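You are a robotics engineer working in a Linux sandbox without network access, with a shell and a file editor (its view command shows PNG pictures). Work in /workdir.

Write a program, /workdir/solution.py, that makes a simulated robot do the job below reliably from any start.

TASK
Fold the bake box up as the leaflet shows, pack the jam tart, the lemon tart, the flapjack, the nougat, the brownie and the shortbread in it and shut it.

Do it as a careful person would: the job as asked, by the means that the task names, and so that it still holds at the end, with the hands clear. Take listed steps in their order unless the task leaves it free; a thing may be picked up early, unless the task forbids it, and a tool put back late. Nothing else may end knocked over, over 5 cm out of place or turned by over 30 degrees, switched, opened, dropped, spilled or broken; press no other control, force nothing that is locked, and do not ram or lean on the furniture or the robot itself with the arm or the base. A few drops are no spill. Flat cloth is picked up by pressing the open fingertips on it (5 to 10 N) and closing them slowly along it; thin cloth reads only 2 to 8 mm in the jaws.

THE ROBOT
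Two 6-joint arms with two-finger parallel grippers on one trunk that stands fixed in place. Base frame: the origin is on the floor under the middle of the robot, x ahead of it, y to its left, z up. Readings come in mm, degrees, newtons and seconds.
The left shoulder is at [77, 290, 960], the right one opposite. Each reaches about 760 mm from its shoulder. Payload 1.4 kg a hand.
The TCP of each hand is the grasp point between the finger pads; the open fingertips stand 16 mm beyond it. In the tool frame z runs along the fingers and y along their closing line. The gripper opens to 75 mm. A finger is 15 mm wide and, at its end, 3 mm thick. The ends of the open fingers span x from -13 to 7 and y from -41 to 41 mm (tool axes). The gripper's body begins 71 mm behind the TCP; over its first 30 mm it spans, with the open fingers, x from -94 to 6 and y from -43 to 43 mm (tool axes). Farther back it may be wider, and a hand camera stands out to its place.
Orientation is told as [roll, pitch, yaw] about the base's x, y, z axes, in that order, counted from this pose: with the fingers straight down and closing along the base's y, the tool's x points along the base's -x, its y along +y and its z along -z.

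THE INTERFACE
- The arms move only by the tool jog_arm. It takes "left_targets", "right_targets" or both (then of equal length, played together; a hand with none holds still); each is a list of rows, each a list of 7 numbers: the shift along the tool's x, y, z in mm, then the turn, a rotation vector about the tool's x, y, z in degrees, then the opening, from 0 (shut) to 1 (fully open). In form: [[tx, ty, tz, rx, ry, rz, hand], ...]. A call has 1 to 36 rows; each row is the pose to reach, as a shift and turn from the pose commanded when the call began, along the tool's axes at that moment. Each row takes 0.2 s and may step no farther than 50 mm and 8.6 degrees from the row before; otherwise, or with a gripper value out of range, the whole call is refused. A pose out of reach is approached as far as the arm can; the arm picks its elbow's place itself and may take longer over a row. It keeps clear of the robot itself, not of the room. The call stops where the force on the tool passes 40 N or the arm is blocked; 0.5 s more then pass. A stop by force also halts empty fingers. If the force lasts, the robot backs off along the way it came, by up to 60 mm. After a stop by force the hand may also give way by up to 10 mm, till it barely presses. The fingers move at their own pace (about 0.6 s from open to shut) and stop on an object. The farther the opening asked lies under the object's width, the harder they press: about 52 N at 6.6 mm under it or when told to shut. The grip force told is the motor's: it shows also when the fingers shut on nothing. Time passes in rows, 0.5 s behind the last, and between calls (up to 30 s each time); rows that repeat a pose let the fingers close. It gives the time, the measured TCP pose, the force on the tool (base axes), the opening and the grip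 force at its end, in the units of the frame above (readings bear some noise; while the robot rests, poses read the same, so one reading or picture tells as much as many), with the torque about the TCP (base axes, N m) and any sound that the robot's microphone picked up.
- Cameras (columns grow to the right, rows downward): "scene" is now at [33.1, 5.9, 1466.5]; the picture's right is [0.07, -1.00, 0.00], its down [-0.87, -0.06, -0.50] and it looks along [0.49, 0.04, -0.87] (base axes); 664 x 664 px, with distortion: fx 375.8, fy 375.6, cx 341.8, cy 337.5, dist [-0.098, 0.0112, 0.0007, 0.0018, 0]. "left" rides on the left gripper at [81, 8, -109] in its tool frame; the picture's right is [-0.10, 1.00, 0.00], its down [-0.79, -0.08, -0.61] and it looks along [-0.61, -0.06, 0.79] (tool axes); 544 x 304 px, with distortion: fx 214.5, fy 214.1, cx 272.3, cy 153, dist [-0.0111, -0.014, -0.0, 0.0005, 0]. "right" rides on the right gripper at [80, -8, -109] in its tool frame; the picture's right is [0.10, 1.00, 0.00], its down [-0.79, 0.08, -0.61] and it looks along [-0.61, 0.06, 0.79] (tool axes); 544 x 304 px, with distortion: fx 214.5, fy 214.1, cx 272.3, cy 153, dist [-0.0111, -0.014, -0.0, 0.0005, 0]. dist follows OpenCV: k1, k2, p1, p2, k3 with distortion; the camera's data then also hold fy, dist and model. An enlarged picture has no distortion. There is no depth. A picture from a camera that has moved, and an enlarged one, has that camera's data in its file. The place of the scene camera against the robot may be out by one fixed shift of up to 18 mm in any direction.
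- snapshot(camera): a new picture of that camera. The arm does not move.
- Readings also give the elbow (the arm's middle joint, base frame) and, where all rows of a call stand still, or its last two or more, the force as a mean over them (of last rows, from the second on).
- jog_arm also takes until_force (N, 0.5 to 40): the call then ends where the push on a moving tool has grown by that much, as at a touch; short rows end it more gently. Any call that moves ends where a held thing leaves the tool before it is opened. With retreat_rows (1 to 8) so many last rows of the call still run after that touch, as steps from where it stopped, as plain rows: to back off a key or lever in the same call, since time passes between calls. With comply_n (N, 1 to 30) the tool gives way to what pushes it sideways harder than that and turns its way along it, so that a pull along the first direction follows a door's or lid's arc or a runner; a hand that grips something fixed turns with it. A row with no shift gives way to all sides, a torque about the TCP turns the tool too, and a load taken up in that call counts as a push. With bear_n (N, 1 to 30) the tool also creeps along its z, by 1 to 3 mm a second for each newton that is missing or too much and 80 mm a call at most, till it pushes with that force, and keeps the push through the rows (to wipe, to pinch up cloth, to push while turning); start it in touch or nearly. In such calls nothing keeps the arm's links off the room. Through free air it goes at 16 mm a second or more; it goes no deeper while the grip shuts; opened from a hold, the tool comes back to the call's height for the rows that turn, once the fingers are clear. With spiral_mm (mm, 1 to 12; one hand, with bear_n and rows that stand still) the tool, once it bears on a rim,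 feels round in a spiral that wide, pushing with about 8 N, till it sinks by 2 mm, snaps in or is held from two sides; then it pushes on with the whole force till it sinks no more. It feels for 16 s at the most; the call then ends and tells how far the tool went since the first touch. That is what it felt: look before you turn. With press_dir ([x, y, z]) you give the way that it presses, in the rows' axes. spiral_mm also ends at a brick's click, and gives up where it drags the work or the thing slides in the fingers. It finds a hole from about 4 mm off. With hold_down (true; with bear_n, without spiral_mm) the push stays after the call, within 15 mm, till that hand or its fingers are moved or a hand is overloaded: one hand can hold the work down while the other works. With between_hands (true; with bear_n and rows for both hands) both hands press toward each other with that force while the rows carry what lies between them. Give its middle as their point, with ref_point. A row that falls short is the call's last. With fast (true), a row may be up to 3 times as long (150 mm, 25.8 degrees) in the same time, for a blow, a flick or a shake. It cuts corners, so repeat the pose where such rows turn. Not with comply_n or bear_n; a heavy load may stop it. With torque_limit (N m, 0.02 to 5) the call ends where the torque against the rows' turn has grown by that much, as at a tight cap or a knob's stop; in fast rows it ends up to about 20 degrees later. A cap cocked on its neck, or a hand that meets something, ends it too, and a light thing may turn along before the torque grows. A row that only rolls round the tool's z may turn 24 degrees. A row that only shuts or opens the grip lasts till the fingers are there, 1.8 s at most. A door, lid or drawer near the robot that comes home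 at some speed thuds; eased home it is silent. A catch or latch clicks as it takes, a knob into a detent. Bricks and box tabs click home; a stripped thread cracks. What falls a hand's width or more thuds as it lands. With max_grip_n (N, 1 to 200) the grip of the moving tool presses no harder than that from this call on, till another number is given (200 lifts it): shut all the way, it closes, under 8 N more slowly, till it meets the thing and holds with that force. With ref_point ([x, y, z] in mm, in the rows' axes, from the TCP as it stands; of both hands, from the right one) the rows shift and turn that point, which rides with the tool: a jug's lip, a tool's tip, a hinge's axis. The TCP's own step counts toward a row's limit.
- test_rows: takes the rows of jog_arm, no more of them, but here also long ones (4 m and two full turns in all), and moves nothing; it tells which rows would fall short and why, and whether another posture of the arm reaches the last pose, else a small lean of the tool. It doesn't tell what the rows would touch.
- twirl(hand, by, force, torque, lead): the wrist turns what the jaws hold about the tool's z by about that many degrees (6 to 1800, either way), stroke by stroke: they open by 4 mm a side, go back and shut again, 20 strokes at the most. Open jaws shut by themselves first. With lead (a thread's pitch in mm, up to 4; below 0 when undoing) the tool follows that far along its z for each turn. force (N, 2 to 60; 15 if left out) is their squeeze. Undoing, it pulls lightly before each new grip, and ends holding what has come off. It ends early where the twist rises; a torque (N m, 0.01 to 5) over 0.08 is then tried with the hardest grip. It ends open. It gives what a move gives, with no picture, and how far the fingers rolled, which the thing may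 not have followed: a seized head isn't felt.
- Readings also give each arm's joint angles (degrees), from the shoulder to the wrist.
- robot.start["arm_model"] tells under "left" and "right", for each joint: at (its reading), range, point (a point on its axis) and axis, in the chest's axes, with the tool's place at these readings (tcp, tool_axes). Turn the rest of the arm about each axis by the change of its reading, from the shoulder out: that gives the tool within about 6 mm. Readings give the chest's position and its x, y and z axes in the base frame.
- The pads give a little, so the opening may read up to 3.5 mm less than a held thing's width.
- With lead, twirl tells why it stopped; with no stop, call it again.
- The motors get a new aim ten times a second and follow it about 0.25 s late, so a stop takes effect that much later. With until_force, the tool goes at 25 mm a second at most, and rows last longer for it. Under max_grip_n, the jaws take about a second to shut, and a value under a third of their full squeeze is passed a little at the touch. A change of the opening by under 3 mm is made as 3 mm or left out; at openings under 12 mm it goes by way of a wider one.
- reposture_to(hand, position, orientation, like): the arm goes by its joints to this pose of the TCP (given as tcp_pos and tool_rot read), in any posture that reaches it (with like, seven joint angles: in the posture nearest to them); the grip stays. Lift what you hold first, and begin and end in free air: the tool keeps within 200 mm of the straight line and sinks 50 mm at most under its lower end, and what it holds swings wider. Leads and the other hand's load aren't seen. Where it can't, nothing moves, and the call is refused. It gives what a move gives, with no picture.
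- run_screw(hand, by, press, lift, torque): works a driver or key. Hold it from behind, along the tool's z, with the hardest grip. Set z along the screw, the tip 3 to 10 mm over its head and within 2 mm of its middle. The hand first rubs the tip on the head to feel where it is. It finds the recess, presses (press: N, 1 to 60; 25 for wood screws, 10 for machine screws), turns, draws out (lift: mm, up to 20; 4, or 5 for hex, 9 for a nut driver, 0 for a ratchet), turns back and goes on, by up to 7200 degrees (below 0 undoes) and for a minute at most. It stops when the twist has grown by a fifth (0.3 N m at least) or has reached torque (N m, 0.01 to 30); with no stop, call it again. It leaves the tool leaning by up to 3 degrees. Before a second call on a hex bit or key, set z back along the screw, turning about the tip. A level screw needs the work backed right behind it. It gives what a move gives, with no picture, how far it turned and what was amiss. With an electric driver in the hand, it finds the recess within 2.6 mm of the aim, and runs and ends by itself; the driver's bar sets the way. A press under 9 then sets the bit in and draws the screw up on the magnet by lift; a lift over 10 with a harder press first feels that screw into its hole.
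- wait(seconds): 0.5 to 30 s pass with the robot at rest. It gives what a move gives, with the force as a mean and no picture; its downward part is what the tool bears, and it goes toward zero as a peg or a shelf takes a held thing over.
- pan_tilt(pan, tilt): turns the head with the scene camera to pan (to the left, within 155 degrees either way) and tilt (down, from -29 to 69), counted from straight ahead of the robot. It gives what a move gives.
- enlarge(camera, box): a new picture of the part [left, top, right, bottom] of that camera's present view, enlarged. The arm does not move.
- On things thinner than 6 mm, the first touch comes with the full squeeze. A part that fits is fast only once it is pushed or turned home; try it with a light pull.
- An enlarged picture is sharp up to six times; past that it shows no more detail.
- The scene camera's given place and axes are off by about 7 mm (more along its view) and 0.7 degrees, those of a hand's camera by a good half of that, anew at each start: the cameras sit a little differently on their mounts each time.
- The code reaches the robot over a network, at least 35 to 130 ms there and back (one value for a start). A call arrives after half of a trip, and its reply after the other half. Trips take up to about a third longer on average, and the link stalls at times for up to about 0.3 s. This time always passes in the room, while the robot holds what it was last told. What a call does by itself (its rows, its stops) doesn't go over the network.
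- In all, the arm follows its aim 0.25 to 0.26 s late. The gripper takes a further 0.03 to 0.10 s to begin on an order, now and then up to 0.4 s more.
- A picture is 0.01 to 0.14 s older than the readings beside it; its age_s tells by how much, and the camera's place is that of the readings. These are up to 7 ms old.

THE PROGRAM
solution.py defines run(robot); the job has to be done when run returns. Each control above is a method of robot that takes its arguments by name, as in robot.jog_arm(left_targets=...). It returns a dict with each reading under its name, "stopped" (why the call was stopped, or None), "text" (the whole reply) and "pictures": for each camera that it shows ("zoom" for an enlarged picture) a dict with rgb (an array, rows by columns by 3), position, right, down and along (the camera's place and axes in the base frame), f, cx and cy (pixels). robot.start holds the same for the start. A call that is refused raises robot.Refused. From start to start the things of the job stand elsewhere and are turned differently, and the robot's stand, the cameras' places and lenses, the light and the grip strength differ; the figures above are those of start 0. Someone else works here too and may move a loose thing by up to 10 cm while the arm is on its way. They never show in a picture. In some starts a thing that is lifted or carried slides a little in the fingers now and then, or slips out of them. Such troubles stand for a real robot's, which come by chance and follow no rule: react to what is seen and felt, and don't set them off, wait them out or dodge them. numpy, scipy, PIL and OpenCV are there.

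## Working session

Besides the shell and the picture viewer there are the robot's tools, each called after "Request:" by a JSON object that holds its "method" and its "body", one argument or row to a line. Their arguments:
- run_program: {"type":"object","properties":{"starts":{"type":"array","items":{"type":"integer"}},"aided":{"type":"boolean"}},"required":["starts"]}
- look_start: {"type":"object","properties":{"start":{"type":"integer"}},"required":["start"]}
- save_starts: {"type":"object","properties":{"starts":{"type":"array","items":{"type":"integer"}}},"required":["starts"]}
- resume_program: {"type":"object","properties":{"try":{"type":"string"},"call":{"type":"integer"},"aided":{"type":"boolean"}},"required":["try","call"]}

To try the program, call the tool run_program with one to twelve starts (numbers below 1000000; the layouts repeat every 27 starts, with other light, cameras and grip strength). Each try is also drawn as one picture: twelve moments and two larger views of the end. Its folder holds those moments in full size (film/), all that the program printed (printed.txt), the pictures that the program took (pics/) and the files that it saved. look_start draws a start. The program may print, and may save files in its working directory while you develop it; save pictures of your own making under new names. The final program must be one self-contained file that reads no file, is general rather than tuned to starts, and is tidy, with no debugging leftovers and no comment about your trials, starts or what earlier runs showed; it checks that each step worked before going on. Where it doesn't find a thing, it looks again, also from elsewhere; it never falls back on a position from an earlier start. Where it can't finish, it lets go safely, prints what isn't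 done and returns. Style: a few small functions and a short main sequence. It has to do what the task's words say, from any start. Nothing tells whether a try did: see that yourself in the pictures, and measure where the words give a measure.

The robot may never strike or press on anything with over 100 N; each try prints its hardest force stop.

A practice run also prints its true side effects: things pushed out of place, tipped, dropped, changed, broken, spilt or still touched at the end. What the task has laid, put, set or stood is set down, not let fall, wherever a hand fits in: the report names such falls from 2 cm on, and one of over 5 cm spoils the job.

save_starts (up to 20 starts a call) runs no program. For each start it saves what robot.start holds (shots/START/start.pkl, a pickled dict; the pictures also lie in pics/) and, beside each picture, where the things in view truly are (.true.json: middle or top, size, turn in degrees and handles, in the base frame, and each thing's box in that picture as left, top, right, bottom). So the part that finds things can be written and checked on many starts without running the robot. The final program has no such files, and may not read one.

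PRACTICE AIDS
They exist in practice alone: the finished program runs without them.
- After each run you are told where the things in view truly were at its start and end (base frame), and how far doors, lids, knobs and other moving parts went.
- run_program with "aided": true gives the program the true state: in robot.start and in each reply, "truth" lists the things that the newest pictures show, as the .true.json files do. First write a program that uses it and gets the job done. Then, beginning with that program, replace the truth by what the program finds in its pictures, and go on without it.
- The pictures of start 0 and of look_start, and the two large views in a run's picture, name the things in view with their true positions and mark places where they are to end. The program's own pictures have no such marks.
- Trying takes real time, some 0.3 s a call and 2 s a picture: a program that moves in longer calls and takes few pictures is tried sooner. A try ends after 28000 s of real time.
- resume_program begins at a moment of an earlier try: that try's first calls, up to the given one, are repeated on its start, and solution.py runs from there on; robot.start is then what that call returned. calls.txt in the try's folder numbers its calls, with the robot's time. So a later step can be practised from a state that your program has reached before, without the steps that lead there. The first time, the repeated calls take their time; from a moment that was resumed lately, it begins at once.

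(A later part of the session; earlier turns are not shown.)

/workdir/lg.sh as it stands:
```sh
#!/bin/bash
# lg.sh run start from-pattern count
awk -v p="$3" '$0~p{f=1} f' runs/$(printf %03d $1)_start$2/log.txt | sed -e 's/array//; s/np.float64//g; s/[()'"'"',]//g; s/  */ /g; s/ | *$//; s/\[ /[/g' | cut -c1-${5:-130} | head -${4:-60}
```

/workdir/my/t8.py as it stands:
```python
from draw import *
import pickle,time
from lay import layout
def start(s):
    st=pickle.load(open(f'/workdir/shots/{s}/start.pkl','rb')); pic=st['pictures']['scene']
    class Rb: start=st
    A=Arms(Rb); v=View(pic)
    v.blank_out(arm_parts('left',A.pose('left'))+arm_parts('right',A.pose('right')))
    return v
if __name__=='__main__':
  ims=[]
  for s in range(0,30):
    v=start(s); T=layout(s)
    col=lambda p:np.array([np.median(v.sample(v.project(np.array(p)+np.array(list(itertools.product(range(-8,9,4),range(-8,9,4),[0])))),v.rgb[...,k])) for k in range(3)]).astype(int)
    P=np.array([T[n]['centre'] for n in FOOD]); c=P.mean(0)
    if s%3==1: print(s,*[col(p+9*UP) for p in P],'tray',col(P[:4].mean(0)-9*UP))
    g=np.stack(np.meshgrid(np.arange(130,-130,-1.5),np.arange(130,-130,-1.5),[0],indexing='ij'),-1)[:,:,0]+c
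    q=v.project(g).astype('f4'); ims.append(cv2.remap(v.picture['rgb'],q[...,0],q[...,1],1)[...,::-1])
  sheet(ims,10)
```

```bash
cd /workdir; cat src/f_pack.py src/g_shut.py src/h_job.py; cat dev.py
```

```text
PAD = np.array([-3, 0, 11.0])


def pick_pose(name, spot, twist, lean):
    """The open jaws round a pastry that lies at the spot."""
    length, width, height = FOOD[name][:3]
    return Pose(spot[:3] + height / 2 * UP, aim(spot[3] + twist, lean, 0), 20 + (length if twist % 180 else width), tool_point=PAD)


def best_pick(job, hand, name, liked=15, facing=None):
    """How well this hand can take the pastry, and in which style."""
    things = np.vstack([job.box.balls()] + [[*(spot[:3] + 9 * UP), 21] for n, spot in job.food.items() if n != name])
    options = []
    for twist, lean in itertools.product(range(0, 360, 15 if 'tart' in name else 90), range(-20, 46, 5)):
        pose = pick_pose(name, job.food[name], twist, lean)
        cost = 0.3 * abs(lean - liked) + 0.3 * (pose.gap - 20 - FOOD[name].width) + 2 * max(0, 6 - room_round(pose, things))
        cost += 0 if facing is None else 0.2 * np.linalg.norm(spin_of(facing.T @ pose.R))
        options.append((min(reach(hand, [pose, pose.shifted(50 * UP)]), 20) - cost, (twist, lean)))
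    return max(options)


def in_box(box, spot):
    """A spot's coordinates (u, v) on the box's base, or None where it lies outside."""
    R, t = box.frame('base')
    place = ((spot[:3] - t) @ R)[:2]
    return place if np.all(np.abs(place) < [88, 74]) else None


def free_slot(job, name):
    """The pastry's own slot, or the nearest free place where another pastry has come to lie on it."""
    taken = [place for spot in job.food.values() if (place := in_box(job.box, spot)) is not None]
    places = np.array([FOOD[name].slot, *itertools.product(range(-54, 55, 6), range(-36, 37, 6))])
    room = cdist(places, taken + [(999, 999)]).min(1)
    return places[np.argmax(np.minimum(room, 43) - 0.03 * np.linalg.norm(places - places[0], axis=1))]


def slot_pose(box, name, slot, twist, lean, gap=0):
    return Pose(box.at(*slot, CARD + FOOD[name].height / 2), aim(box.place[2] + twist, lean, 0), gap, tool_point=PAD)


def slot_work(box, name, slot, hands, liked):
    def keys(box, *style):
        return [slot_pose(box, name, slot, *style, FOOD[name].width + 8).shifted(height * UP) for height in (0, 62)]
    styles = {(twist, lean): 0.2 * abs(lean - liked) for twist in range(0, 360, 90) for lean in range(-5, 41, 5)}
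    return Work(box, keys, styles, (), hands=hands)


def pick_up(job, hand, name, lean):
    """Looks at a pastry from above, feels for what it stands on and takes it in a light grip. Gives the pose and its lean."""
    arms = job.arms
    above = pick_pose(name, job.food[name], *best_pick(job, hand, name, lean)[1]).shifted(50 * UP, 75)
    arms.travel(hand, above)
    job.look_at_food(hand, name)
    twist, lean = best_pick(job, hand, name, lean, above.R)[1]
    pose = pick_pose(name, job.food[name], twist, lean)
    lag = arms.follow(hand, [pose.shifted(35 * UP), pose.shifted(20 * UP)], 3)
    arms.follow(hand, [pose.shifted(-11 * UP)], 3, lag)
    pose = pose.shifted(np.clip(arms.pose(hand).p[2] - pose.p[2] + 3.5, -7, 7) * UP)
    note('  felt %.1f' % (pose.p - pick_pose(name, job.food[name], twist, lean).p)[2])
    arms.follow(hand, [pose, pose.shifted(0 * UP, 0)], 3, lag, max_grip_n=4)
    arms.wait(2)
    note('  took %s %s %s' % (name, twist, lean), hand)
    if not 12 < arms.gap(hand) < pose.gap - 12:
        raise Trouble(f'the {name} is not in the fingers')
    return pose.shifted(0 * UP, 0), lean


def set_down(arms, hand, pose):
    arms.follow(hand, [pose.shifted(55 * UP), pose.shifted(25 * UP), pose], 3)
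    note('  put', hand)
    arms.laden, loose = False, pose.shifted(0 * UP, arms.gap(hand) + 9)
    arms.move(hand, [loose] * 4 + [loose.shifted(60 * UP)], 10)


def pack(job, name):
    """Carries a pastry to its place in the box, just over the walls."""
    job.find_food(name)
    if in_box(job.box, job.food[name]) is not None:
        return
    arms, slot, picks = job.arms, free_slot(job, name), {hand: best_pick(job, hand, name) for hand in HANDS}
    best, (_, lean) = max(picks.values())
    note('picks %s' % {h: round(p[0]) for h, p in picks.items()})
    if best < -15:
        raise Trouble(f'no hand reaches the {name}')
    hand, style = job.stage(slot_work(job.box, name, slot, [h for h in HANDS if picks[h][0] > min(best - 1, 10)], lean))
    taken, lean = pick_up(job, hand, name, style[1])
    arms.laden = True
    try:
        arms.travel(hand, slot_pose(job.box, name, slot, *style).shifted(60 * UP), 66)
        job.check_box()
        set_down(arms, hand, slot_pose(job.box, name, slot, *style).shifted(0.2 * abs(lean - style[1]) * UP))
    except Trouble:
        arms.wait(2)
        if arms.laden and arms.gap(hand) > 12:
            arms.travel(hand, taken.shifted(55 * UP), 66)
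            set_down(arms, hand, taken)
        raise
    finally:
        arms.laden = False


def lift_pose(box, wall, flap, sign, lean, along, gap=26):
    """The jaws astride the lid flap, with the back wall and the flap at these angles."""
    R, t = box.but({'back wall': wall, 'lid': 0, 'lid flap': flap}).frame('lid flap')
    return Pose(t + R @ [along, 281, 0], R @ turn(UP, lean) @ np.column_stack([sign * X, sign * UP, -Y]), gap)


def lift_work(box):
    def keys(box, *style):
        return [lift_pose(box, wall, 66, *style) for wall in (30, 0, 62)]
    return Work(box, keys, jaw_styles((-35, 0, 35)), family('lid'), pin_work(box, {(u, v): (5 - v) / 25 for v in (5, -20) for u in (0, -35, 35)}))


def raise_back(job):
    """Takes the lid by its flap and lifts it, so that the back wall stays partly up."""
    hand, style = job.stage(lift_work(job.box), 'back wall')
    rest = job.box.angles['back wall']
    start = lift_pose(job.box, rest, max(job.box.angles['lid flap'], 58), *style)
    job.hover(hand, start.shifted(-45 * start.R[:, 2]))
    job.arms.move(hand, [start.shifted(-45 * start.R[:, 2]), start] + [start.shifted(0 * UP, 1)] * 5, 12, max_grip_n=15)
    note('  pinched', hand)
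    job.arms.follow(hand, [lift_pose(job.box, wall, 66, *style, 1) for wall in np.linspace(rest, 62, 7)], 3)
    job.arms.wait(4)
    note('  lifted', hand)
    way = [lift_pose(job.box, wall, 60, *style, gap) for wall, gap in [(42, 1), (24, 1)] + [(24, 30)] * 3]
    job.arms.move(hand, way + [way[-1].shifted(-45 * way[-1].R[:, 2])], 14)
    job.suppose('back wall', 22)
    job.survey()
    job.expect('back wall', 12)


def lid_pose(jaws, lid, gap=72, force=0):
    """The inner finger holds the lid at this angle, and the outer one is behind the back wall."""
    along = np.interp(lid, [0, 55, 66, 90], [122, 60, 53, 48])
    tip = 50 * Y + along * polar(Y, X, lid)
    return jaws(*tip[:2], -30, gap, ((130 / along + force) * polar(X, Y, min(lid + 15, 80)))[:2])


def swing_way(box, jaws):
    """The inner finger pushes the lid's end until the back wall stands. Then it wipes down the lid, so that the box does not tip."""
    way = []
    for wall, back, below in [(box.angles['back wall'], 45, 28), *np.linspace((box.angles['back wall'], 10, 28), (85 - box.angles['lid'], 5, 22), 10)]:
        tip = 47.2 * polar(-X, Y, wall) + 143.3 * polar(-X, Y, wall + box.angles['lid']) - [back, below, 0]
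        way.append(jaws(tip[0], max(tip[1], 12), -30, np.clip(2 * tip[1] - 20, 6, 72)))
    return way + [lid_pose(jaws, lid) for lid in np.linspace(5, 55, 11)]


def shut_work(box):
    def rear_keys(box, *style):
        jaws = Jaws(box, 'back wall', *style)
        return swing_way(box, jaws)[::5] + [lid_pose(jaws, 90)]

    def front_keys(box, *style):
        jaws = Jaws(box, 'front wall', *style)
        return [jaws(-6, 36, -30, 72), jaws(14, 56, -22, 72), jaws(25, 95, -22, 72)]
    return Work(box, rear_keys, jaw_styles((-20, 0, 20)), PANELS, Work(box, front_keys, jaw_styles((-20, 0, 20)), PANELS))


def shut(job):
    """One hand swings the lid over and holds it; the other props the box, then bends the lid flap in and presses the lid home."""
    arms = job.arms
    rear, style, front_style = job.plan(shut_work(job.box), 'back wall', 'lid')
    front = other(rear)
    ahead = Jaws(job.box, 'front wall', *front_style)
    job.hover(front, ahead(-80, 16, -30, 72, finger=1))
    behind = Jaws(job.box, 'back wall', *style)
    arms.follow(front, [ahead(-80, 16, -30, 72, finger=1), ahead(-68, 10, -30, 72, finger=1)], 2)
    arms.move(front, [ahead(-68, 0, -30, 72, (0, force), finger=1) for force in (0, 12)], 10)
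    arms.travel(rear, swing_way(job.box, behind)[0], job.box.height() + 70)
    arms.move(rear, swing_way(job.box, behind), 10)
    zoom(job, 'swung')
    arms.move(front, [ahead(-68, 0, -30, 72, finger=1), ahead(-30, 50, -26, 72), ahead(-30, 57, -22, 72)], 10)
    lag = arms.follow(rear, [lid_pose(behind, lid, gap) for lid, gap in ((58, 72), (62, 72), (65, 64), (65, 58))], 4)
    zoom(job, 'held')
    arms.follow(front, [ahead(inward, 57, -22, 72, (force, 0)) for inward, force in ((-15, 0), (-5, 1), (5, 2), (12, 3), (12, 3))], 4)
    zoom(job, 'tucked')
    lag = arms.follow(rear, [lid_pose(behind, lid, 58, 2) for lid in (69, 73, 77, 81, 83, 83)], 12, lag)
    zoom(job, 'lowered')
    arms.move(front, [ahead(-15, 60, -22, 72), ahead(-15, 100, -22, 72), ahead(22, 100, -22, 72)], 12)
    zoom(job, 'out')
    arms.move(front, [ahead(22, 50, -22, 72, (0, force)) for force in (3, 3, 8, 8, 16, 16, 16)], 8)
    arms.wait(20)
    arms.move(rear, [lid_pose(behind, 90, 72).shifted(height * UP) for height in (10, 50)], 10)
    arms.move(front, [ahead(22, 50, -22, 72), ahead(22, 100, -22, 72)], 8)
    job.box = job.box.but({name: 90 for name in family('back wall') + EARS})
    job.survey()
    zoom(job, 'end')
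    job.expect('back wall', 80)
    job.expect('lid', 82)


TRIES = 2


class Job:
    """The robot, what it knows of the box, the table and the pastries, and the hand that holds the box down."""

    def __init__(self, robot):
        self.robot, self.arms = robot, Arms(robot)
        self.cameras = Cameras(self.arms)
        self.box = self.table = self.held = None
        self.food, self.creases_at_work, self.locked = {}, (), []

    def survey(self):
        """Parks the arms and measures the box's place and its creases with all three cameras."""
        self.clear(*HANDS)
        for box, *spans in ((self.box,), (self.box, 132, 38), (self.box.but(place=(430, 150, 0)), 264, 180)):
            if spans:
                box = match([self.cameras.enlarged('scene', self.table.grid[self.table.top > 0])], box, SLACK[:9], (), *spans)[1]
            views = self.cameras.watch(box)
            seen, box = match(views, box, SLACK, self.creases_at_work, 36, 8)
            if agreement(seen, box) > 0.65:
                doubted = [name for name in box.loose() if name not in self.locked and agreement(seen, box, [name]) < 0.45]
                seen, box = match_creases(seen, box, SLACK, doubted[:2])
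                keep('survey', views, self.box, seen, box, [*self.creases_at_work, *doubted])
                self.box = box.but(dict.fromkeys(self.locked, 90))
                return
            keep('survey', views, self.box, seen, box, self.creases_at_work)
        raise Trouble('the box is not to be seen')

    def suppose(self, name, angle):
        """Tells the next survey at which angle a crease should be now."""
        self.box = self.box.but({name: self.box.angles[name] + angle - self.box.bend(name)})

    def expect(self, name, least):
        if self.box.bend(name) < least:
            raise Trouble(f'the {name} does not stay folded')

    def find_food(self, *names):
        """Finds the pastries from the head, these at least."""
        self.clear(*HANDS)
        spots = [spot[:3] for spot in self.food.values()] + [self.box.at(0, 0)]
        for middles, span in [(spots, 125)] * bool(self.food) + [([(450, 0, TABLE)], 400)]:
            view = self.cameras.enlarged('scene', np.vstack([level_grid(middle, span, span) for middle in middles]).reshape(-1, 3))
            found = find_food(view, self.table.on_top, self.food)
            keep('food', view, found, self.food)
            self.food |= found
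            if set(names) <= set(found):
                return
        raise Trouble(f'the {min(set(names) - set(found))} is not to be seen')

    def look_at_food(self, hand, name):
        view = self.cameras.whole(hand)
        score, spot = fit_pastry(balanced(view), name, self.food[name], 24)
        keep('food', view, {name: spot}, self.food[name])
        if score < 0:
            raise Trouble(f'the {name} is not where it was')
        self.food = {n: was + (spot - self.food[name]) * [1, 1, 0, 0] for n, was in self.food.items()} | {name: spot}

    def hover(self, hand, pose):
        """Brings a hand to rest straight above the pose, clear of the box, and checks that the box is still there."""
        self.arms.travel(hand, pose.shifted(max(20, TABLE + 68 - pose.point[2]) * UP), self.box.height() + 50)
        self.check_box()

    def check_box(self):
        view = self.cameras.enlarged('scene', self.box.footprint())
        keep('check', [view], self.box, agreement([view], self.box, reach=5))
        if agreement([view], self.box, reach=5) < 0.45:
            raise Trouble('the box is not where it was')

    def hold(self, hand, style):
        pin = pin_pose(self.box, *style)
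        self.hover(hand, pin)
        self.held = hand, pin
        self.arms.move(hand, [pin.shifted(height * UP) for height in (8, 4, 0, -3)] + [pin], 12)

    def clear(self, *hands):
        """Takes these hands off the box and out of the way; the one that holds it goes last."""
        holder, pin = self.held or (None, None)
        self.arms.park(*(hand for hand in hands if hand != holder))
        if holder in hands:
            self.held = None
            self.arms.move(holder, [pin.shifted(0 * UP), pin.shifted(30 * UP)], 12)
            self.arms.park(holder)

    def slide(self, shift, hand, style):
        """Slides and turns the box by so much (x, y, yaw)."""
        keys = slide_work(self.box).keys
        way = [keys(self.box.but(place=on), *style) for on in np.linspace(self.box.place, self.box.place + shift, 12)]
        self.hover(hand, way[0][0])
        self.arms.move(hand, way[0][:1] * 3 + way[0][1:] * 6, 12, max_grip_n=15)
        if self.arms.gap(hand) > way[0][1].gap + 6:
            raise Trouble('the fingers do not close on the side wall')
        self.arms.move(hand, [poses[1] for poses in way + way[-1:]], 12)
        note('  slid', hand)
        self.box, last = self.box.but(place=self.box.place + shift), way[-1][0].shifted(0 * UP)
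        self.arms.move(hand, [last] * 3 + [last.shifted(55 * UP)], 14)
        self.survey()

    def plan(self, work, *creases):
        """A good plan for the work on these creases. Where that needs it, the box is slid to a better place first."""
        self.clear(*HANDS)
        self.creases_at_work, plan = (), plan_here(work, self.box)
        for _ in range(4):
            score, move = plan_move(work, self.box, self.table) if plan[0] < 14 else (plan[0], None)
            if score < max(plan[0] + 4, -3):
                break
            note('plan %.0f -> %.0f %s' % (plan[0], score, move))
            self.slide(*move)
            plan = plan_here(work, self.box)
        note('plan %.0f %s %s %s' % plan)
        if plan[0] < -3:
            raise Trouble('no hand reaches the box there')
        self.creases_at_work = creases
        return plan[1:]

    def stage(self, work, *creases):
        """Plans the work, and has the other hand pin the box where the work asks for that."""
        hand, style, pin = self.plan(work, *creases)
        if work.helper:
            self.hold(other(hand), pin)
        return hand, style

    def let_go(self):
        for hand in HANDS:
            self.arms.move(hand, [self.arms.pose(hand).shifted(0 * UP, min(75, self.arms.gap(hand) + 16))] * 3)
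        self.clear(*HANDS)

    def do(self, step, *details):
        """Takes a step. After trouble the hands let go, the box is looked at afresh and the step is taken again."""
        for again in range(TRIES):
            try:
                if again:
                    self.let_go()
                    if self.box:
                        self.survey()
                note('== %s %s' % (step.__name__, details))
                return step(self, *details)
            except (Trouble, self.robot.Refused) as trouble:
                reason = trouble
                note('TROUBLE %s' % trouble)
        raise Trouble(reason)


def get_ready(job):
    """Finds the blank, calibrates the arms and cameras on it, and maps the table."""
    job.arms.park(*HANDS)
    for pan, tilt in ((6, 62), (22, 56), (-10, 66)):
        job.robot.pan_tilt(pan=pan, tilt=tilt)
        seen, blank = match([job.cameras.whole('scene')], Box((430, 150, 0)), (20, 20, 5, 0, 0, 15, 0.7, 0.7, 0), (), 264, 180)
        if agreement(seen, blank) > 0.7:
            break
    else:
        raise Trouble('the blank is not to be seen')
    blank, errors = calibration(list(sightings(job.cameras, blank)), blank)
    for hand, (zero, mount) in errors.items():
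        job.arms.zero[hand], job.cameras.mounts[hand] = zero, mount
        job.arms.move(hand, [PARKED[hand]])
    job.cameras.align(blank)
    job.box, job.table = blank, TableMap(job.cameras.parked['scene'], blank)
    job.find_food()


def easiest_first(job, work, names):
    names = list(names)
    while names:
        yield names.pop(np.argmax([plan_here(work(job.box, name), job.box)[0] for name in names]))


def steps(job):
    """The job's steps, in the leaflet's order."""
    yield get_ready,
    for side in easiest_first(job, flap_work, SIDES):
        yield fold_flap, side, 85
    for ear in easiest_first(job, ear_work, EARS):
        yield fold_ear, ear
    yield fold_flap, 'wall top', 68
    yield raise_front,
    for side in SIDES:
        yield square_side, side
    yield roll_front,
    for wing in easiest_first(job, flap_work, WINGS):
        yield fold_flap, wing, 86
    yield fold_flap, 'lid flap', 45
    yield raise_back,
    for pastry in FOOD:
        yield pack, pastry
    yield shut,


def run(robot):
    job = Job(robot)
    for step, *details in steps(job):
        try:
            job.do(step, *details)
        except Trouble as trouble:
            print('Not done from this step on:', step.__name__.replace('_', ' '), *details[:1], f'({trouble})')
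            with contextlib.suppress(Trouble, robot.Refused):
                job.let_go()
            return
import os; os.environ['OMP_NUM_THREADS']=os.environ['OPENBLAS_NUM_THREADS']='1'
import core
from core import *
import pickle,glob,time,traceback
cv2.setNumThreads(1)
np.set_printoptions(precision=1, suppress=True, linewidth=200)
def truth(r): return {t['name']: t for t in r.get('truth', [])}
def tangles(r): return {n[9:]: t['now'] for n, t in truth(r).items() if 'now' in t}
SHORT={n:''.join(w[0] for w in n.split()).upper() for n in PANELS}; SHORT['lid']='LID'
class D: job=None; last={}; place=None; n=0; angles={}; true=None; food={}; log=None; calls=0; help=False; off=None; trace=None; step=0
def out(*a): print(*a,file=D.log,flush=True)
def note(tag,h=None):
    A=D.job.arms; an=D.angles
    ch=' '.join('%s %.0f'%(SHORT[n],a) for n,a in an.items() if abs(a-D.last.get(n,0))>1.5)
    D.last.update({n:a for n,a in an.items() if abs(a-D.last.get(n,0))>1.5})
    pl=''
    if D.true is not None and (D.place is None or np.abs(D.true-D.place).max()>2.5): D.place=D.true; pl=str(D.true.round().astype(int))
    out('%3.0f #%d'%(A.reply['time_s'],D.calls),tag,'|',ch,pl,'' if h is None else 'g %.1f f %.0f'%(A.gap(h),A.reply[h+'_finger_force']))
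    if tag.startswith('==') and D.job.box: save_state(tag)
def save_state(tag):
    j=D.job; c=j.cameras
    if not os.path.exists('fixed.state'): pickle.dump(dict(zero=j.arms.zero,mounts=c.mounts,trims=c.trims,parked={k:slim(v) for k,v in c.parked.items()},table=j.table),open('fixed.state','wb'))
    pickle.dump(dict(tag=tag,time=j.arms.reply['time_s'],clicks=j.arms.clicks,off=D.off,job={k:v for k,v in vars(j).items() if k not in('robot','arms','cameras','table')}),open('%04d_%.1f.state'%(D.calls,j.arms.reply['time_s']),'wb'))
def slim(x):
    if isinstance(x,list): return [slim(y) for y in x]
    if not isinstance(x,View): return x
    return dict(picture=dict(x.picture),eye=x.eye,axes=x.axes,mask=np.packbits(np.isnan(x.white)),tool=(x.in_tool.eye,x.in_tool.axes) if hasattr(x,'in_tool') else None)
def fat(x):
    if isinstance(x,list): return [fat(y) for y in x]
    if isinstance(x,Box): return Box(x.place,x.angles)
    if not (isinstance(x,dict) and 'picture' in x): return x
    v=View(x['picture']); v.eye,v.axes=x['eye'],x['axes']; v.white[np.unpackbits(x['mask'])[:v.white.size].reshape(v.white.shape)>0]=np.nan
    if x['tool']: v.in_tool=copy.copy(v); v.in_tool.eye,v.in_tool.axes=x['tool']
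    return v
def load(f):
    d=pickle.load(open(f,'rb')); d['args']=[fat(x) for x in d['args']]; return d
def keep(kind,*args):
    A=D.job.arms
    if kind=='check' and args[2]>.7: return
    pickle.dump(dict(args=[slim(x) for x in args],true=D.true,angles=dict(D.angles),food=dict(D.food),locked=list(D.job.locked),work=D.job.creases_at_work),open('%03d_%s.pkl'%(D.n,kind),'wb'))
    if kind in('align','survey'):
        views,_,seen,box,names=args; true=Box(box.place,D.angles); e=box.place-(0 if D.true is None else D.true[:3])
        if kind=='align' and D.true is not None: D.off=args[1].place-D.true[:3]
        bad=[n for n in PANELS if D.angles and abs(box.bend(n)-true.bend(n))>7 and n not in D.job.locked]
        note('  %s%d %.2f %s %s'%(kind[0],D.n,agreement(seen,box),(e-(0 if D.off is None else D.off)).round().astype(int),' '.join('%s%s=%.0f'%('!'*(n in bad),SHORT[n],box.angles[n]) for n in PANELS if n in names or n in bad)))
    if kind=='check': note('  check%d %.2f'%(D.n,args[2]))
    if kind=='food':
        note('  food%d '%D.n+' '.join('%s%s'%(n[:2],np.r_[s[:2]-D.food[n][:2]-(0 if D.off is None else D.off[:2]),0 if 'tart' in n else (s[3]-D.food[n][3]+90)%180-90].round().astype(int) if n in D.food else s.astype(int)) for n,s in args[1].items()))
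    D.n+=1
core.note=note; core.keep=keep
plain_survey=Job.survey
def survey(self):
    if not (D.help and D.angles): return plain_survey(self)
    try: plain_survey(self)
    except Trouble as t:
        if 'seen' not in str(t): raise
    true=Box(D.true[:3]+D.off,D.angles)
    bad=[n for n in PANELS if abs(self.box.angles[n]-true.angles[n])>7 and n not in self.locked]
    self.box=self.box.but({n:true.angles[n] for n in bad},true.place if np.abs((self.box.place-true.place+180)%360-180).max()>8 else None)
Job.survey=survey
def hear(r,name='',kw={}):
    D.angles.update(tangles(r)); t=truth(r); b=t.get('bake box')
    if b: D.true=np.array([*b['centre'][:2],b['yaw'],b['tilt']])
    D.food.update({n:np.array([*x['centre'],x['yaw']]) for n,x in t.items() if n in FOOD})
    pickle.dump((D.calls,name,{k:v for k,v in r.items() if k.split('_')[0] in('left','right','time','stopped')},tangles(r),D.true,{n:D.food[n] for n in t if n in FOOD}),D.trace); D.trace.flush()
    for l in r.get('text','').split('\n'):
        if any(w in l for w in ('sound','hear','click','thud')): out('   ',l[:150])
    return r
def listen(robot):
    for name in ('jog_arm','snapshot','wait','enlarge','reposture_to','pan_tilt'):
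        def wrapped(f=getattr(robot,name),name=name,**kw):
            D.calls+=1; return hear(f(**kw),name,kw)
        setattr(robot,name,wrapped)
def begin(robot):
    D.log=open('log.txt','w'); D.trace=open('trace.bin','wb'); listen(robot); hear(robot.start); D.t0=robot.start.get('time_s')
    if 'left_tcp_pos' not in robot.start: robot.start=robot.wait(seconds=.5)
    job=D.job=Job(robot); core.zoom=zoom
    return job
def restore(job,f):
    s=pickle.load(open(f,'rb')); x=pickle.load(open(os.path.dirname(f)+'/fixed.state','rb')); c=job.cameras
    job.arms.zero,c.mounts,c.trims,c.parked,job.table=x['zero'],x['mounts'],x['trims'],{k:fat(v) for k,v in x['parked'].items()},x['table']
    vars(job).update(s['job']); job.box=fat(job.box); job.arms.clicks=s['clicks']; D.off=s['off']; job.arms.lose_track(); out('restored',f,s['tag'])
def zoom(job,tag='',cameras=('scene',)):
    for c in cameras: job.cameras.enlarged(c,np.vstack([job.box.at(u,v,h) for u in(-130,130) for v in(-140,140) for h in(0,150)]))
    note('  '+tag)
def guarded(f,*a):
    try: f(*a)
    except Exception: out(traceback.format_exc()); print('CRASH',traceback.format_exc().split(chr(10))[-2])
    note('END cpu %.0f %s'%(time.process_time(),{SHORT[n]:round(a) for n,a in D.angles.items()}))
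def run(robot,help=False,steps=None):
    job=begin(robot); core.Job=lambda r:job; D.help=help
    if steps: core.steps=steps
    guarded(core.run,robot)
def resume(robot,runs,first=None,help=True,steps=None):
    """finds the saved state with this time and pose and goes on from its step"""
    job=begin(robot); core.Job=lambda r:job; D.help=help
    fs=[f for r in runs for f in glob.glob('/workdir/runs/%03d_*/*_*.state'%r) if abs(float(f.split('_')[-1][:-6])-D.t0)<25]
    def far(f):
        s=pickle.load(open(f,'rb')); return abs(s['time']-D.t0)+(0 if D.true is None else np.abs(s['job']['box'].place-s['off']-D.true[:3]).sum())
    f=min(fs,key=far); restore(job,f); tag=first or pickle.load(open(f,'rb'))['tag']; out(time.ctime()); plain=core.steps
    core.steps=steps or (lambda job: itertools.dropwhile(lambda s: not tag.startswith('== %s %s'%(s[0].__name__,str(tuple(s[1:2]))[:-2])),plain(job)))
    guarded(core.run,robot); out(time.ctime())
def stop(job): pass
```

```bash
cd /workdir; ls my | head -100; awk '/^def carry_pose/,0' my/src_v6/e_fold.py | awk '/^def roll_way/,/^def square_side/'; echo ------V5; awk '/^def roll_way/,/^def square_side/' my/src_v5/e_fold.py
```

```text
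cal.pkl
cal1.py
cal2.py
cal3.py
dev_v5.py
draw.py
dry.py
ed.py
exp_fold.py
exp_roll.py
exp_shut.py
f1.py
f2.py
f3.py
f4.py
f5.py
f6.py
feas.py
kin.py
lay.py
looks0.pkl
looks1.pkl
looks10.pkl
looks11.pkl
looks12.pkl
looks13.pkl
looks16.pkl
looks19.pkl
looks2.pkl
looks20.pkl
looks21.pkl
looks22.pkl
looks23.pkl
looks24.pkl
looks25.pkl
looks26.pkl
looks3.pkl
looks4.pkl
looks5.pkl
looks6.pkl
looks7.pkl
looks8.pkl
looks9.pkl
m0.jpg
m1.jpg
m2.jpg
ov.py
rect.png
rect.py
src_v1
src_v2
src_v3
src_v4
src_v5
src_v6
sv.py
t1.py
t10.py
t11.py
t12.py
t13.py
t14.py
t15.py
t16.py
t17.py
t18.py
t19.py
t2.py
t3.py
t4.py
t5.py
t6.py
t7.py
t8.py
t9.py
tab0.pkl
tab1.pkl
tab10.pkl
tab11.pkl
tab12.pkl
tab13.pkl
tab14.pkl
tab15.pkl
tab16.pkl
tab17.pkl
tab18.pkl
tab19.pkl
tab2.pkl
tab20.pkl
tab21.pkl
tab22.pkl
tab23.pkl
tab24.pkl
tab25.pkl
tab26.pkl
tab3.pkl
tab4.pkl
tab5.pkl
tab6.pkl
tab7.pkl
def roll_way(box, jaws):
    """The inner finger stands the front wall up and rolls the inner wall over, while the outer one comes to back it."""
    wall, fold, way = box.angles['front wall'], box.bend('wall top'), []
    stages = [(wall - 10, fold, 50, 0)] + ([(wall, 115, 50, 2), (88, 115, 14, 5)] if fold > 65 else [(86, 52, 50, 3.5), (88, 115, 14, 6)])
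    for wall, fold, tilt, force in np.vstack([np.linspace(*stages[:2], 6), np.linspace(*stages[1:], 9)[1:], stages[2]]):
        top, flap, normal = polar(-X, Y, wall + max(0, fold - 35)), polar(-X, Y, wall + fold), polar(Y, X, wall + fold)
        tip = CARD / 2 * (Y - normal) + 47.2 * polar(-X, Y, wall) + 6.7 * top + 26 * flap
        gap = (tip @ polar(Y, X, wall) + CARD / 2) / np.sin(np.radians(wall + tilt)) + np.interp(fold, [50, 80], [6, 2])
        way.append(jaws(*tip[:2], -tilt, gap, (force * max(normal[0], 0.2), force * max(-normal[1], 0))))
    return way


def roll_work(box):
    def keys(box, *style):
        jaws = Jaws(box, 'front wall', *style)
        return [*roll_way(box, jaws)[::5], jaws(8, CARD, 0, 10), jaws(5, 70, 0, 0)]
    pins = {(u, v): abs(v - 100) / 40 for v in (100, 45, 160) for u in (0, -40, 40)}
    return Work(box, keys, jaw_styles((-16, 0, 16)), family('front wall') + EARS[::2], pin_work(box, pins))


def roll_front(job):
    """Rolls the inner wall down over the ears, squeezes its tabs along the floor and presses them into their slots."""
    arms = job.arms
    hand, style = job.stage(roll_work(job.box), 'front wall', 'wall top')
    jaws = Jaws(job.box, 'front wall', *style)
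    way = roll_way(job.box, jaws)
    job.hover(hand, way[0].shifted(10 * UP + 25 * jaws.out))
    arms.follow(hand, way, 6, max_grip_n=30)
    note('  rolled', hand)
    way = [jaws(38, 30, -8, 42, (0, 7)), jaws(38, 18, -4, 42, (0, 8)), jaws(36, 8, 0, 40, (0, 10)), jaws(36, CARD, 0, 38, (0, 14))]
    arms.move(hand, [pose for pose in way for _ in range(3)], 10)
    note('  down', hand)
    arms.move(hand, [jaws(-CARD / 2, CARD, 0, max(gap, 9.5), (0, 5), finger=1, squeeze=max(gap, 9.5) - gap + 6)
                     for gap in np.r_[np.arange(38, 6, -2), [6] * 10]], max_grip_n=60)
    note('  squeezed %.1f' % ((arms.pose(hand).point - jaws.foot) @ jaws.out + 3.2), hand)
    shut = 7.3 < arms.gap(hand) < 11
    jaws.foot += ((arms.pose(hand).point - jaws.foot) @ jaws.out + 3.2) * jaws.out
    loose = jaws(3.2, 6, 0, min(75, arms.gap(hand) + (20 if shut else 50)), finger=0)
    arms.move(hand, [loose] * 4 + [loose.shifted(70 * UP)], 12)
    note('  loose', hand)
    if not shut:
        raise Trouble('the inner wall does not go down')
    for inward in (5, 7.5, 2.5):
        above = jaws(inward, 70, 0, 0, finger=0)
        arms.follow(hand, [above, above.shifted(-14 * UP)], max_grip_n=10)
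        for force in (0, 10, 20, 30, 15, 0):
            arms.move(hand, [jaws(inward, 48, 0, 0, (0, force), finger=0)] * 2, 10)
            note('  press %s %s' % (force, np.round([(jaws.foot - arms.pose(hand).point) @ jaws.out, arms.pose(hand).point[2] - TABLE], 1)))
        arms.move(hand, [above], 10)
        if arms.clicks >= 2:
            job.locked, job.creases_at_work = family('front wall') + SIDES + EARS[::2], ()
            job.box = job.box.but(dict.fromkeys(job.locked, 90))
            return job.survey()
    job.box = job.box.but({'front wall': 90, 'wall top': 70, 'inner wall': 110})
    raise Trouble('the tabs do not click home')


def square_side(job, name):
------V5
def roll_way(jaws):
    """The inner finger stands the front wall up and rolls the inner wall over, while the outer one comes to back it."""
    way = []
    for wall, fold, tilt, play, inward, down in ((32, 20, 50, 0, 0, 0), (50, 33, 50, 0, 0.5, 0), (68, 45, 50, 0, 0.5, 0), (80, 55, 52, 5, 1, 0.5),
                                                 (82, 68, 52, 3, 0.5, 1.5), (83, 82, 46, 2, 0.5, 3), (84, 96, 38, 2, 0.5, 4), (85, 111, 30, 2, 0.5, 4.5)):
        top, flap = polar(-X, Y, wall + min(fold, 45 + fold / 4)), polar(-X, Y, wall + fold)
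        tip = CARD / 2 * (Y - polar(Y, X, wall + fold)) + 47.2 * polar(-X, Y, wall) + 6.7 * top + 32 * flap
        gap = (tip @ polar(Y, X, wall) + CARD / 2) / np.sin(np.radians(wall + tilt)) + play
        way.append(jaws(*tip[:2], -tilt, gap if wall > 75 else 20, (inward, down)))
    return way


def roll_work(box):
    def keys(box, *style):
        jaws = Jaws(box, 'front wall', *style)
        return [*roll_way(jaws)[::4], jaws(8, CARD, 0, 10)]
    pins = {(u, v): abs(v - 100) / 40 for v in (100, 45, 160) for u in (0, -40, 40)}
    return Work(box, keys, jaw_styles((-16, 0, 16)), family('front wall'), pin_work(box, pins))


def roll_front(job):
    """Rolls the inner wall down over the ears, squeezes its tabs along the floor and presses them into their slots."""
    arms = job.arms
    hand, style = job.stage(roll_work(job.box), 'front wall', 'wall top')
    job.look(hand, roll_way(Jaws(job.box, 'front wall', *style))[0])
    jaws = Jaws(job.box, 'front wall', *style)
    job.hover(hand, roll_way(jaws)[0].shifted(10 * UP + 25 * jaws.out))
    arms.follow(hand, roll_way(jaws), 5, max_grip_n=30)
    note('  rolled', hand)
    way = [jaws(40, 29, -18, 48, (0, 5)), jaws(39, 18, -8, 44, (0, 7)), jaws(36, 8, 0, 40, (0, 10)), jaws(36, CARD, 0, 38, (0, 14))]
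    arms.move(hand, [pose for pose in way for _ in range(3)], 10)
    note('  down', hand)
    arms.move(hand, [jaws(-CARD / 2, CARD, 0, max(gap, 9.5), (0, 5), finger=1, squeeze=max(gap, 9.5) - gap + 6)
                     for gap in np.r_[np.arange(38, 6, -2), [6] * 10]], max_grip_n=60)
    note('  squeezed', hand)
    shut = 6 < arms.gap(hand) < 11
    loose = jaws(3.3, 6, 0, min(75, arms.gap(hand) + (20 if shut else 50)), finger=0)
    arms.move(hand, [loose] * 4 + [loose.shifted(70 * UP)], 12)
    if not shut:
        raise Trouble('the inner wall does not go down')
    above = jaws(5.5, 70, 0, 1, finger=0)
    arms.follow(hand, [above, above.shifted(-14 * UP)], max_grip_n=10)
    arms.move(hand, [jaws(5.5, 47, 0, 1, (0, force), finger=0) for force in (0, 0, 14, 28, 28, 28, 28, 14, 0)] + [above], 10)
    job.box = job.box.but({name: 90 for name in family('front wall') + SIDES + EARS[::2]})
    if arms.clicks < 2:
        job.survey('front wall', 'wall top')
        job.expect('front wall', 80)
        job.expect('wall top', 125)
        job.box = job.box.but({name: 90 for name in family('front wall')})


def square_side(job, name):
```

```bash
cd /workdir; for d in runs/068_*; do echo $d $(grep END $d/log.txt | cut -c1-40); done; for s in 28 30 33 36 37 38 50 53; do echo "--- $s"; ./lg.sh 065 $s '== roll_front' 9 110; done; cat my/dry.py; cat my/ed.py
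```

```text
runs/068_start28 1540 #611 END cpu 210 {'LFE': 88, 'LS':
runs/068_start30 1342 #580 END cpu 205 {'RFE': 88, 'RS':
runs/068_start33 1268 #537 END cpu 189 {'LS': 88, 'LBE':
runs/068_start38 1278 #534 END cpu 171 {'IW': 81, 'WT': 1
runs/068_start50 1529 #605 END cpu 193 {'LS': 87, 'LFE':
runs/068_start53 1413 #579 END cpu 209 {'WT': 2, 'IW': 72
runs/068_start61 1498 #613 END cpu 197 {'LFE': 84, 'LS':
runs/068_start62 1356 #562 END cpu 191 {'LFE': 89, 'IW':
runs/068_start64 1418 #594 END cpu 199 {'LFE': 84, 'IW':
runs/068_start66 1263 #521 END cpu 183 {'LS': 86, 'LBE':
--- 28
--- 30
--- 33
--- 36
--- 37
--- 38
--- 50
--- 53
import os; os.environ['OMP_NUM_THREADS']=os.environ['OPENBLAS_NUM_THREADS']='1'
from t8 import *
import core,sys
from multiprocessing import Pool
cv2.setNumThreads(1)
import dev
def table(s):
    f='/workdir/my/tab%d.pkl'%s
    if not os.path.exists(f):
        v=start(s); v.blank_out(BOARD); T=layout(s); b=Box((*T['bake box']['centre'][:2],T['bake box']['yaw'])); M=TableMap(v,b); g=M.grid
        P=np.array([T[n]['centre'] for n in FOOD]); c=P.mean(0); ax=np.linalg.svd((P-c)[:,:2])[2]; q=(g-c)[...,:2]@ax.T
        col=v.colours(g); wood=(col[...,0]>150)&(col[...,0]>col[...,2]*1.2)&np.isfinite(v.sample(v.project(g)))
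        rows=np.nonzero(opened(wood,9)[:,60:300].sum(1)>25)[0]; front=g[rows.min(),0,0]
        far=max(b.footprint()[:,0].max()+35,640)
        M.top=depth_in((g[...,0]>front)&(g[...,1]>-480)&(g[...,1]<720)); M.things=depth_in((np.abs(q)<[120,85]).all(-1)|((g[...,0]>far)&(g[...,1]>-50)&(g[...,1]<400)))
        M.front=front; pickle.dump(M,open(f,'wb'))
    return pickle.load(open(f,'rb'))
def one(s):
    log=[]; core.note=lambda t,h=None: log.append(t); core.keep=core.zoom=lambda *a:0
    T=layout(s)
    class Rb:
        class Refused(Exception): pass
    class FA(Arms):
        def __init__(a):
            a.P=dict(PARKED); a.zero={h:np.zeros(6) for h in HANDS}; a.usual_zero=dict(a.zero); a.unsure=set(); a.laden=False; a.told={h:(0,0,75) for h in HANDS}; a.t=0; a.trail=dict(a.zero)
            a.reply={h+'_force':0 for h in HANDS}; a.low=99; a.room=999; a.fake=None
        def read(a,h): return a.P[h].p,a.P[h].R
        def pose(a,h): return a.P[h].shifted(0*UP)
        def gap(a,h): return a.fake or a.P[h].gap
        def wait(a,t): a.t+=t
        def move(a,h,way,step=30,**k):
            a.t+=.6+.2*len(in_steps([(x.p,x.R,x.gap) for x in [a.P[h]]+way],step))
            w=min(way,key=lambda x:reach(h,[x]))
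            if reach(h,[w])<a.low:
                q,m=inverse(h,w.p,w.R); a.why=('board' if m>reach(h,[w])+1e-6 else 'j%d=%.0f'%((k:=np.minimum(q-LIMITS[0],LIMITS[1]-q).argmin()),q[k]))+'z%.0f'%(w.p[2]-TABLE)
            a.low=min(a.low,reach(h,way)); idle=arm_balls(other(h),[a.P[other(h)]]); a.room=min(a.room,clearance(arm_balls(h,way[::3]),idle))
            a.P[h]=way[-1]; a.told[h]=(0,0,way[-1].gap)
    job=Job.__new__(Job); job.robot=Rb; job.arms=A=FA(); job.held=None; job.table=table(s); job.box=Box((*T['bake box']['centre'][:2],T['bake box']['yaw']))
    job.food={n:np.array([*T[n]['centre'][:2],TRAY,T[n]['yaw']]) for n in FOOD}; inb=set()
    cnt={}; A.clicks=2
    def survey():
        job.clear(*HANDS)
        if job.creases_at_work==('wall top','inner wall'): job.box=job.box.but({'inner wall':20}); return
        for n in job.creases_at_work[:1]:
            cnt[n]=cnt.get(n,0)+1
            if cnt[n]==2 or n in EARS or n=='front wall' and cnt[n]==1: job.box=job.box.but({n:{'wall top':76,'front wall':50,'lid flap':58,'back wall':90}.get(n,87)})
    job.survey=survey; job.look_at_food=job.check_box=lambda *a:0
    def ff(n):
        job.clear(*HANDS)
        for m in inb: job.food[m]=np.r_[job.box.at(*FOOD[m].slot),0]
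    job.find_food=ff
    row=[]; t0=time.time(); slides=0
    for step,*d in steps(job):
        if step is get_ready: continue
        log.clear(); A.low=99; A.room=999; A.fake={roll_front:9,pack:30,raise_front:2.5,square_side:2.5,raise_back:2.5}.get(step)
        sl=Job.slide
        def slide(*a):
            f,A.fake=A.fake,None; sl(job,*a); A.fake=f
        job.slide=slide
        tag=''.join(w[0] for w in d[0].split()).upper() if d else step.__name__
        try: step(job,*d); err=''
        except Trouble as e: err=' !!'+str(e)
        if step is pack: inb.add(d[0])
        n=sum('->' in l for l in log); slides+=n; pl=[l for l in log if l.startswith('plan') and '->' not in l]; sc=float(pl[-1].split()[1]) if pl else -99
        if VERB: print(tag,[l for l in log if l.startswith('p')],job.box.place,'low %.0f room %.0f'%(A.low,A.room),err)
        if sc<8 or A.low<-5 or A.room<10 or err: row.append('%s%s(%.0f%s%s)%s'%(tag,'>'*n,sc,' l%.0f %s'%(A.low,A.why) if A.low<-5 else '',' r%.0f'%A.room if A.room<10 else '',err))
        if err: row.append(str(job.box.place)); break
    return '%d f%d %ds cpu%d sl%d %s'%(s,job.table.front,A.t,time.time()-t0,slides,' '.join(row))
S=[int(a) for a in sys.argv[1:]] or range(27); VERB=len(S)==1
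if __name__=='__main__':
    for r in (map(one,S) if VERB else Pool(2).imap(one,S)): print(r,flush=True)
import os; os.chdir('/workdir')
def sub(f,a,b,n=1):
    s=open(f).read()
    if a not in s: print('!!MISSING',f,a[:70]); return
    open(f,'w').write(s.replace(a,b) if n==0 else s.replace(a,b,n))
def between(f,a,b,new):
    s=open(f).read()
    if a not in s or (b and b not in s[s.index(a):]): print('!!MISSING',f,a[:50],b); open('my/lost.txt','a').write(new); return
    i=s.index(a); j=s.index(b,i) if b else len(s); open(f,'w').write(s[:i]+new+s[j:])
A,B,C,CF,CV,D,E,F,G,H=['src/%s.py'%n for n in 'a_arm b_box c_see c_seefood c_view d_plan e_fold f_pack g_shut h_job'.split()]awk: fatal: cannot open file `runs/053_start28/log.txt' for reading: No such file or directory
awk: fatal: cannot open file `runs/053_start30/log.txt' for reading: No such file or directory
awk: fatal: cannot open file `runs/053_start33/log.txt' for reading: No such file or directory
awk: fatal: cannot open file `runs/053_start36/log.txt' for reading: No such file or directory
awk: fatal: cannot open file `runs/053_start37/log.txt' for reading: No such file or directory
awk: fatal: cannot open file `runs/053_start38/log.txt' for reading: No such file or directory
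awk: fatal: cannot open file `runs/053_start50/log.txt' for reading: No such file or directory
awk: fatal: cannot open file `runs/053_start53/log.txt' for reading: No such file or directory
```

```bash
cd /workdir; for s in 28 30 33 36 37 38 50 53; do echo "--- $s"; ./lg.sh 65 $s '== roll_front' 10 110; done; ./lg.sh 65 36 'lid wing' 70 120
```

```text
--- 28
980 #367 == roll_front | RFE 86 RS 89 
980 #367 plan -8 -> 25 [-60. 20. 50.] right left side 1 -30
994 #371 look53 0.95 [-5 2 0] z-0.8 t0.6
1006 #374 slid | [384 142 -5 1] g 2.5 f 23
1012 #378 look54 0.94 [-10 3 0] z0.7 t0.2
1012 #378 plan 25 right -1 0 16 40 160 330 0
1025 #382 look55 0.90 [-10 -1 0] z0.6 t0.2
1038 #387 look56 0.75 [-11 -1 0] z0.7 t0.6
1051 #396 rolled | LFE 92 IW 15 WT 91 FW 79 RFE 92 g 44.3 f 1
1055 #397 down | LFE 90 IW 48 WT 97 FW 88 RFE 90 g 38.5 f 0
--- 30
903 #345 == roll_front | RS 86 
903 #345 plan -36 -> 11 [-80. -20. -30.] left right side 1 0
911 #348 look47 0.90 [16 -4 0] z-0.3 t0.0
921 #351 slid | RS 89 [340 227 -14 1] g 2.9 f 8
928 #355 look48 0.99 [14 -6 1] z0.2 t0.2 | RS 86 
928 #355 plan 10 right 1 0 -16 40 160 90 0
943 #359 look49 0.99 [16 0 0] z1.0 t0.4
956 #364 look50 0.95 [13 -2 1] z-0.6 t0.1
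968 #373 rolled | RFE 92 FW 86 WT 85 IW 16 g 44.6 f 2
973 #374 down | RFE 90 FW 90 WT 97 IW 38 LFE 90 g 40.8 f 29
--- 33
--- 36
875 #334 == roll_front | RS 88 [406 221 13 0] 
875 #334 plan -15 -> 25 [-60. -60. -10.] left right side 1 0
880 #337 look46 0.94 [10 -5 -1] z-0.6 t0.2
890 #340 slid | [347 161 3 1] g 2.6 f 8
897 #344 look47 0.97 [11 -5 -1] z-0.5 t0.3
897 #344 plan 25 right -1 0 16 40 160 330 0
908 #348 look48 0.97 [6 -6 -1] z1.4 t0.2
920 #353 look49 0.86 [6 -6 -1] z-0.1 t0.4
933 #362 rolled | FW 85 WT 89 IW 25 g 43.9 f 1
937 #363 down | FW 88 WT 97 IW 40 g 39.9 f 15
--- 37
--- 38
924 #344 == roll_front | RFE 84 RS 87 
924 #344 plan -1 -> 25 [20. 60. 20.] left right side 1 0
929 #347 look47 0.87 [1 -1 -1] z-1.6 t0.7
939 #350 slid | [385 159 -9 1] g 2.4 f 23
945 #354 look48 0.82 [2 -2 0] z-2.0 t0.4
945 #354 plan 24 right -1 0 16 -40 160 330 0
957 #358 look49 0.95 [-3 0 -1] z0.3 t0.2
969 #363 look50 0.79 [-2 0 -1] z0.7 t0.3
981 #372 rolled | WT 45 FW 91 LFE 94 RFE 93 g 49.7 f 30
985 #373 down | IW 12 WT 91 FW 68 LFE 88 RFE 88 g 49.8 f 30
--- 50
--- 53
955 #368 == fold_flap right lid wing 86 | WT 94 IW 85 
966 #371 plan 25 left -1 0 0 None | RS 90 
972 #374 look50 0.99 [7 -5 -1] z0.7 t0.7 RLW=0
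985 #378 stroke 29.3/30.0 chord 62.0 | RLW 4 [349 161 3 0] g 55.4 f 0
993 #382 look51 1.00 [6 -4 -1] z0.3 t0.5 RLW=10
1006 #386 stroke 28.3/30.0 chord 52.9 | RLW 54 [346 159 5 0] g 45.5 f 4
1013 #390 look52 0.97 [7 -5 -1] z-0.5 t0.3 RLW=28 | RLW 30 
1026 #394 stroke 29.0/30.0 chord 43.5 | RLW 108 [348 159 5 0] g 35.6 f 0
1034 #398 look53 0.98 [6 -5 -1] z0.9 t0.8 RLW=88 | RLW 59 
1034 #398 == fold_flap left lid wing 86
1034 #398 plan -5 -> 19 [-40. 0. -20.] left right side 1 0
1048 #402 look54 0.84 [10 -8 -1] z-0.7 t0.8
1059 #405 slid | [311 156 -15 1] g 2.6 f 8
1065 #409 look55 0.85 [10 -7 -1] z-0.4 t0.5
1065 #409 plan 19 left 1 0 0 None
1078 #413 look56 0.96 [3 -6 -1] z0.3 t0.4 LLW=1
1091 #417 stroke 29.0/30.0 chord 61.7 | LLW 49 g 57.4 f 8
1097 #421 look57 0.97 [5 -5 -1] z0.8 t0.5 LLW=19 | LLW 23 
1110 #425 stroke 30.0/30.0 chord 47.9 | LLW 102 [309 157 -15 0] g 38.9 f 0
1117 #429 look58 0.97 [5 -5 -1] z0.9 t0.5 LLW=56 | LLW 56 
1135 #434 over 30.5 [-3.3 0.9 28.7] | LLW 149 g 31.0 f 0
1142 #438 look59 0.99 [6 -5 -2] z0.8 t0.7 LLW=86 | LLW 86 
1142 #438 == fold_flap lid flap 45
1142 #438 plan 25 left 1 0 0 None
1149 #441 look60 0.66 [5 -1 -1] z0.1 t1.2 LF=10
1163 #445 stroke 29.6/30.0 chord 53.2 | LF 57 [308 155 -15 0] g 47.9 f 8
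1170 #449 look61 0.67 [5 -1 -2] z0.1 t1.1 LF=35 | LF 30 
1183 #453 stroke 30.8/30.0 chord 44.9 | LF 103 [308 158 -14 0] g 37.3 f 0
1190 #457 look62 0.66 [4 -2 -2] z0.1 t1.0 LF=59 | LF 56 
1190 #457 == raise_back
1190 #457 plan 21 left -1 0 0 0 -20 90 30
1201 #461 look63 0.63 [5 -4 -2] z1.7 t0.5
1201 #461 TROUBLE the box is not where it was
1209 #468 survey64 0.69 [17 -7 -1] z0.0 t0.0 BW=-1
1209 #468 == raise_back
1209 #468 plan 22 left -1 0 0 0 -20 90 30
1218 #471 look65 0.79 [5 -4 -2] z2.1 t0.9
1229 #476 look66 0.64 [16 2 3] z-0.7 t0.2 BW=42
1229 #476 TROUBLE the box is not where it was
1245 #485 survey67 0.72 [16 -8 -1] z0.0 t0.0 BW=-1 | [310 160 -14 0] 
1245 #485 == raise_back
1245 #485 plan 23 left -1 0 0 0 -20 90 30
1254 #488 look68 0.63 [11 -7 -1] z0.4 t1.0
1254 #488 TROUBLE the box is not where it was
1262 #495 survey69 0.73 [16 -8 -1] z0.0 t0.0 BW=-1
1262 #495 == raise_back
1262 #495 plan 23 left -1 0 0 0 -20 90 30
1271 #498 look70 0.78 [5 -4 -2] z1.2 t0.8
1282 #503 look71 0.89 [12 -2 1] z-0.0 t0.3 BW=6
1289 #505 pinched | LF 65 g 2.3 f 22
1302 #513 lifted | LID 13 LF 67 g 2.3 f 22
1310 #517 look72 0.91 [11 -4 0] z0.4 t0.5 BW=22 | LF 56 
1310 #517 == pack jam tart
1322 #522 food73 ja[5 -8 0] sh[15 -12 3] no[2 -9 -3] le[9 -10 0] fl[15 -9 -2] br[-345 295 -6] | BW 20 LID -0 
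1322 #522 picks {left: 20 right: 20}
1322 #522 plan 20 left 270 20 None
1331 #525 food74 ja[8 -12 0]
1335 #528 felt 4.9
1340 #531 took jam tart 0 20 | g 35.3 f 6
1347 #534 look75 0.79 [7 -6 -1] z1.1 t0.3
1350 #537 put | g 34.6 f 8
1353 #538 == pack lemon tart
1359 #541 food76 sh[15 -12 3] no[2 -9 -3] le[9 -10 0] fl[15 -9 -2] br[-346 293 -6] ja[10 -2 0]
1359 #541 picks {left: 17 right: 20}
1359 #541 plan 25 left 0 15 None
1369 #544 food77 le[17 -11 0]
1373 #547 felt 7.0
1378 #550 took lemon tart 345 30 | g 35.3 f 5
1383 #553 look78 0.65 [17 -3 -1] z3.9 t0.6
1387 #556 put | g 35.3 f 5
```

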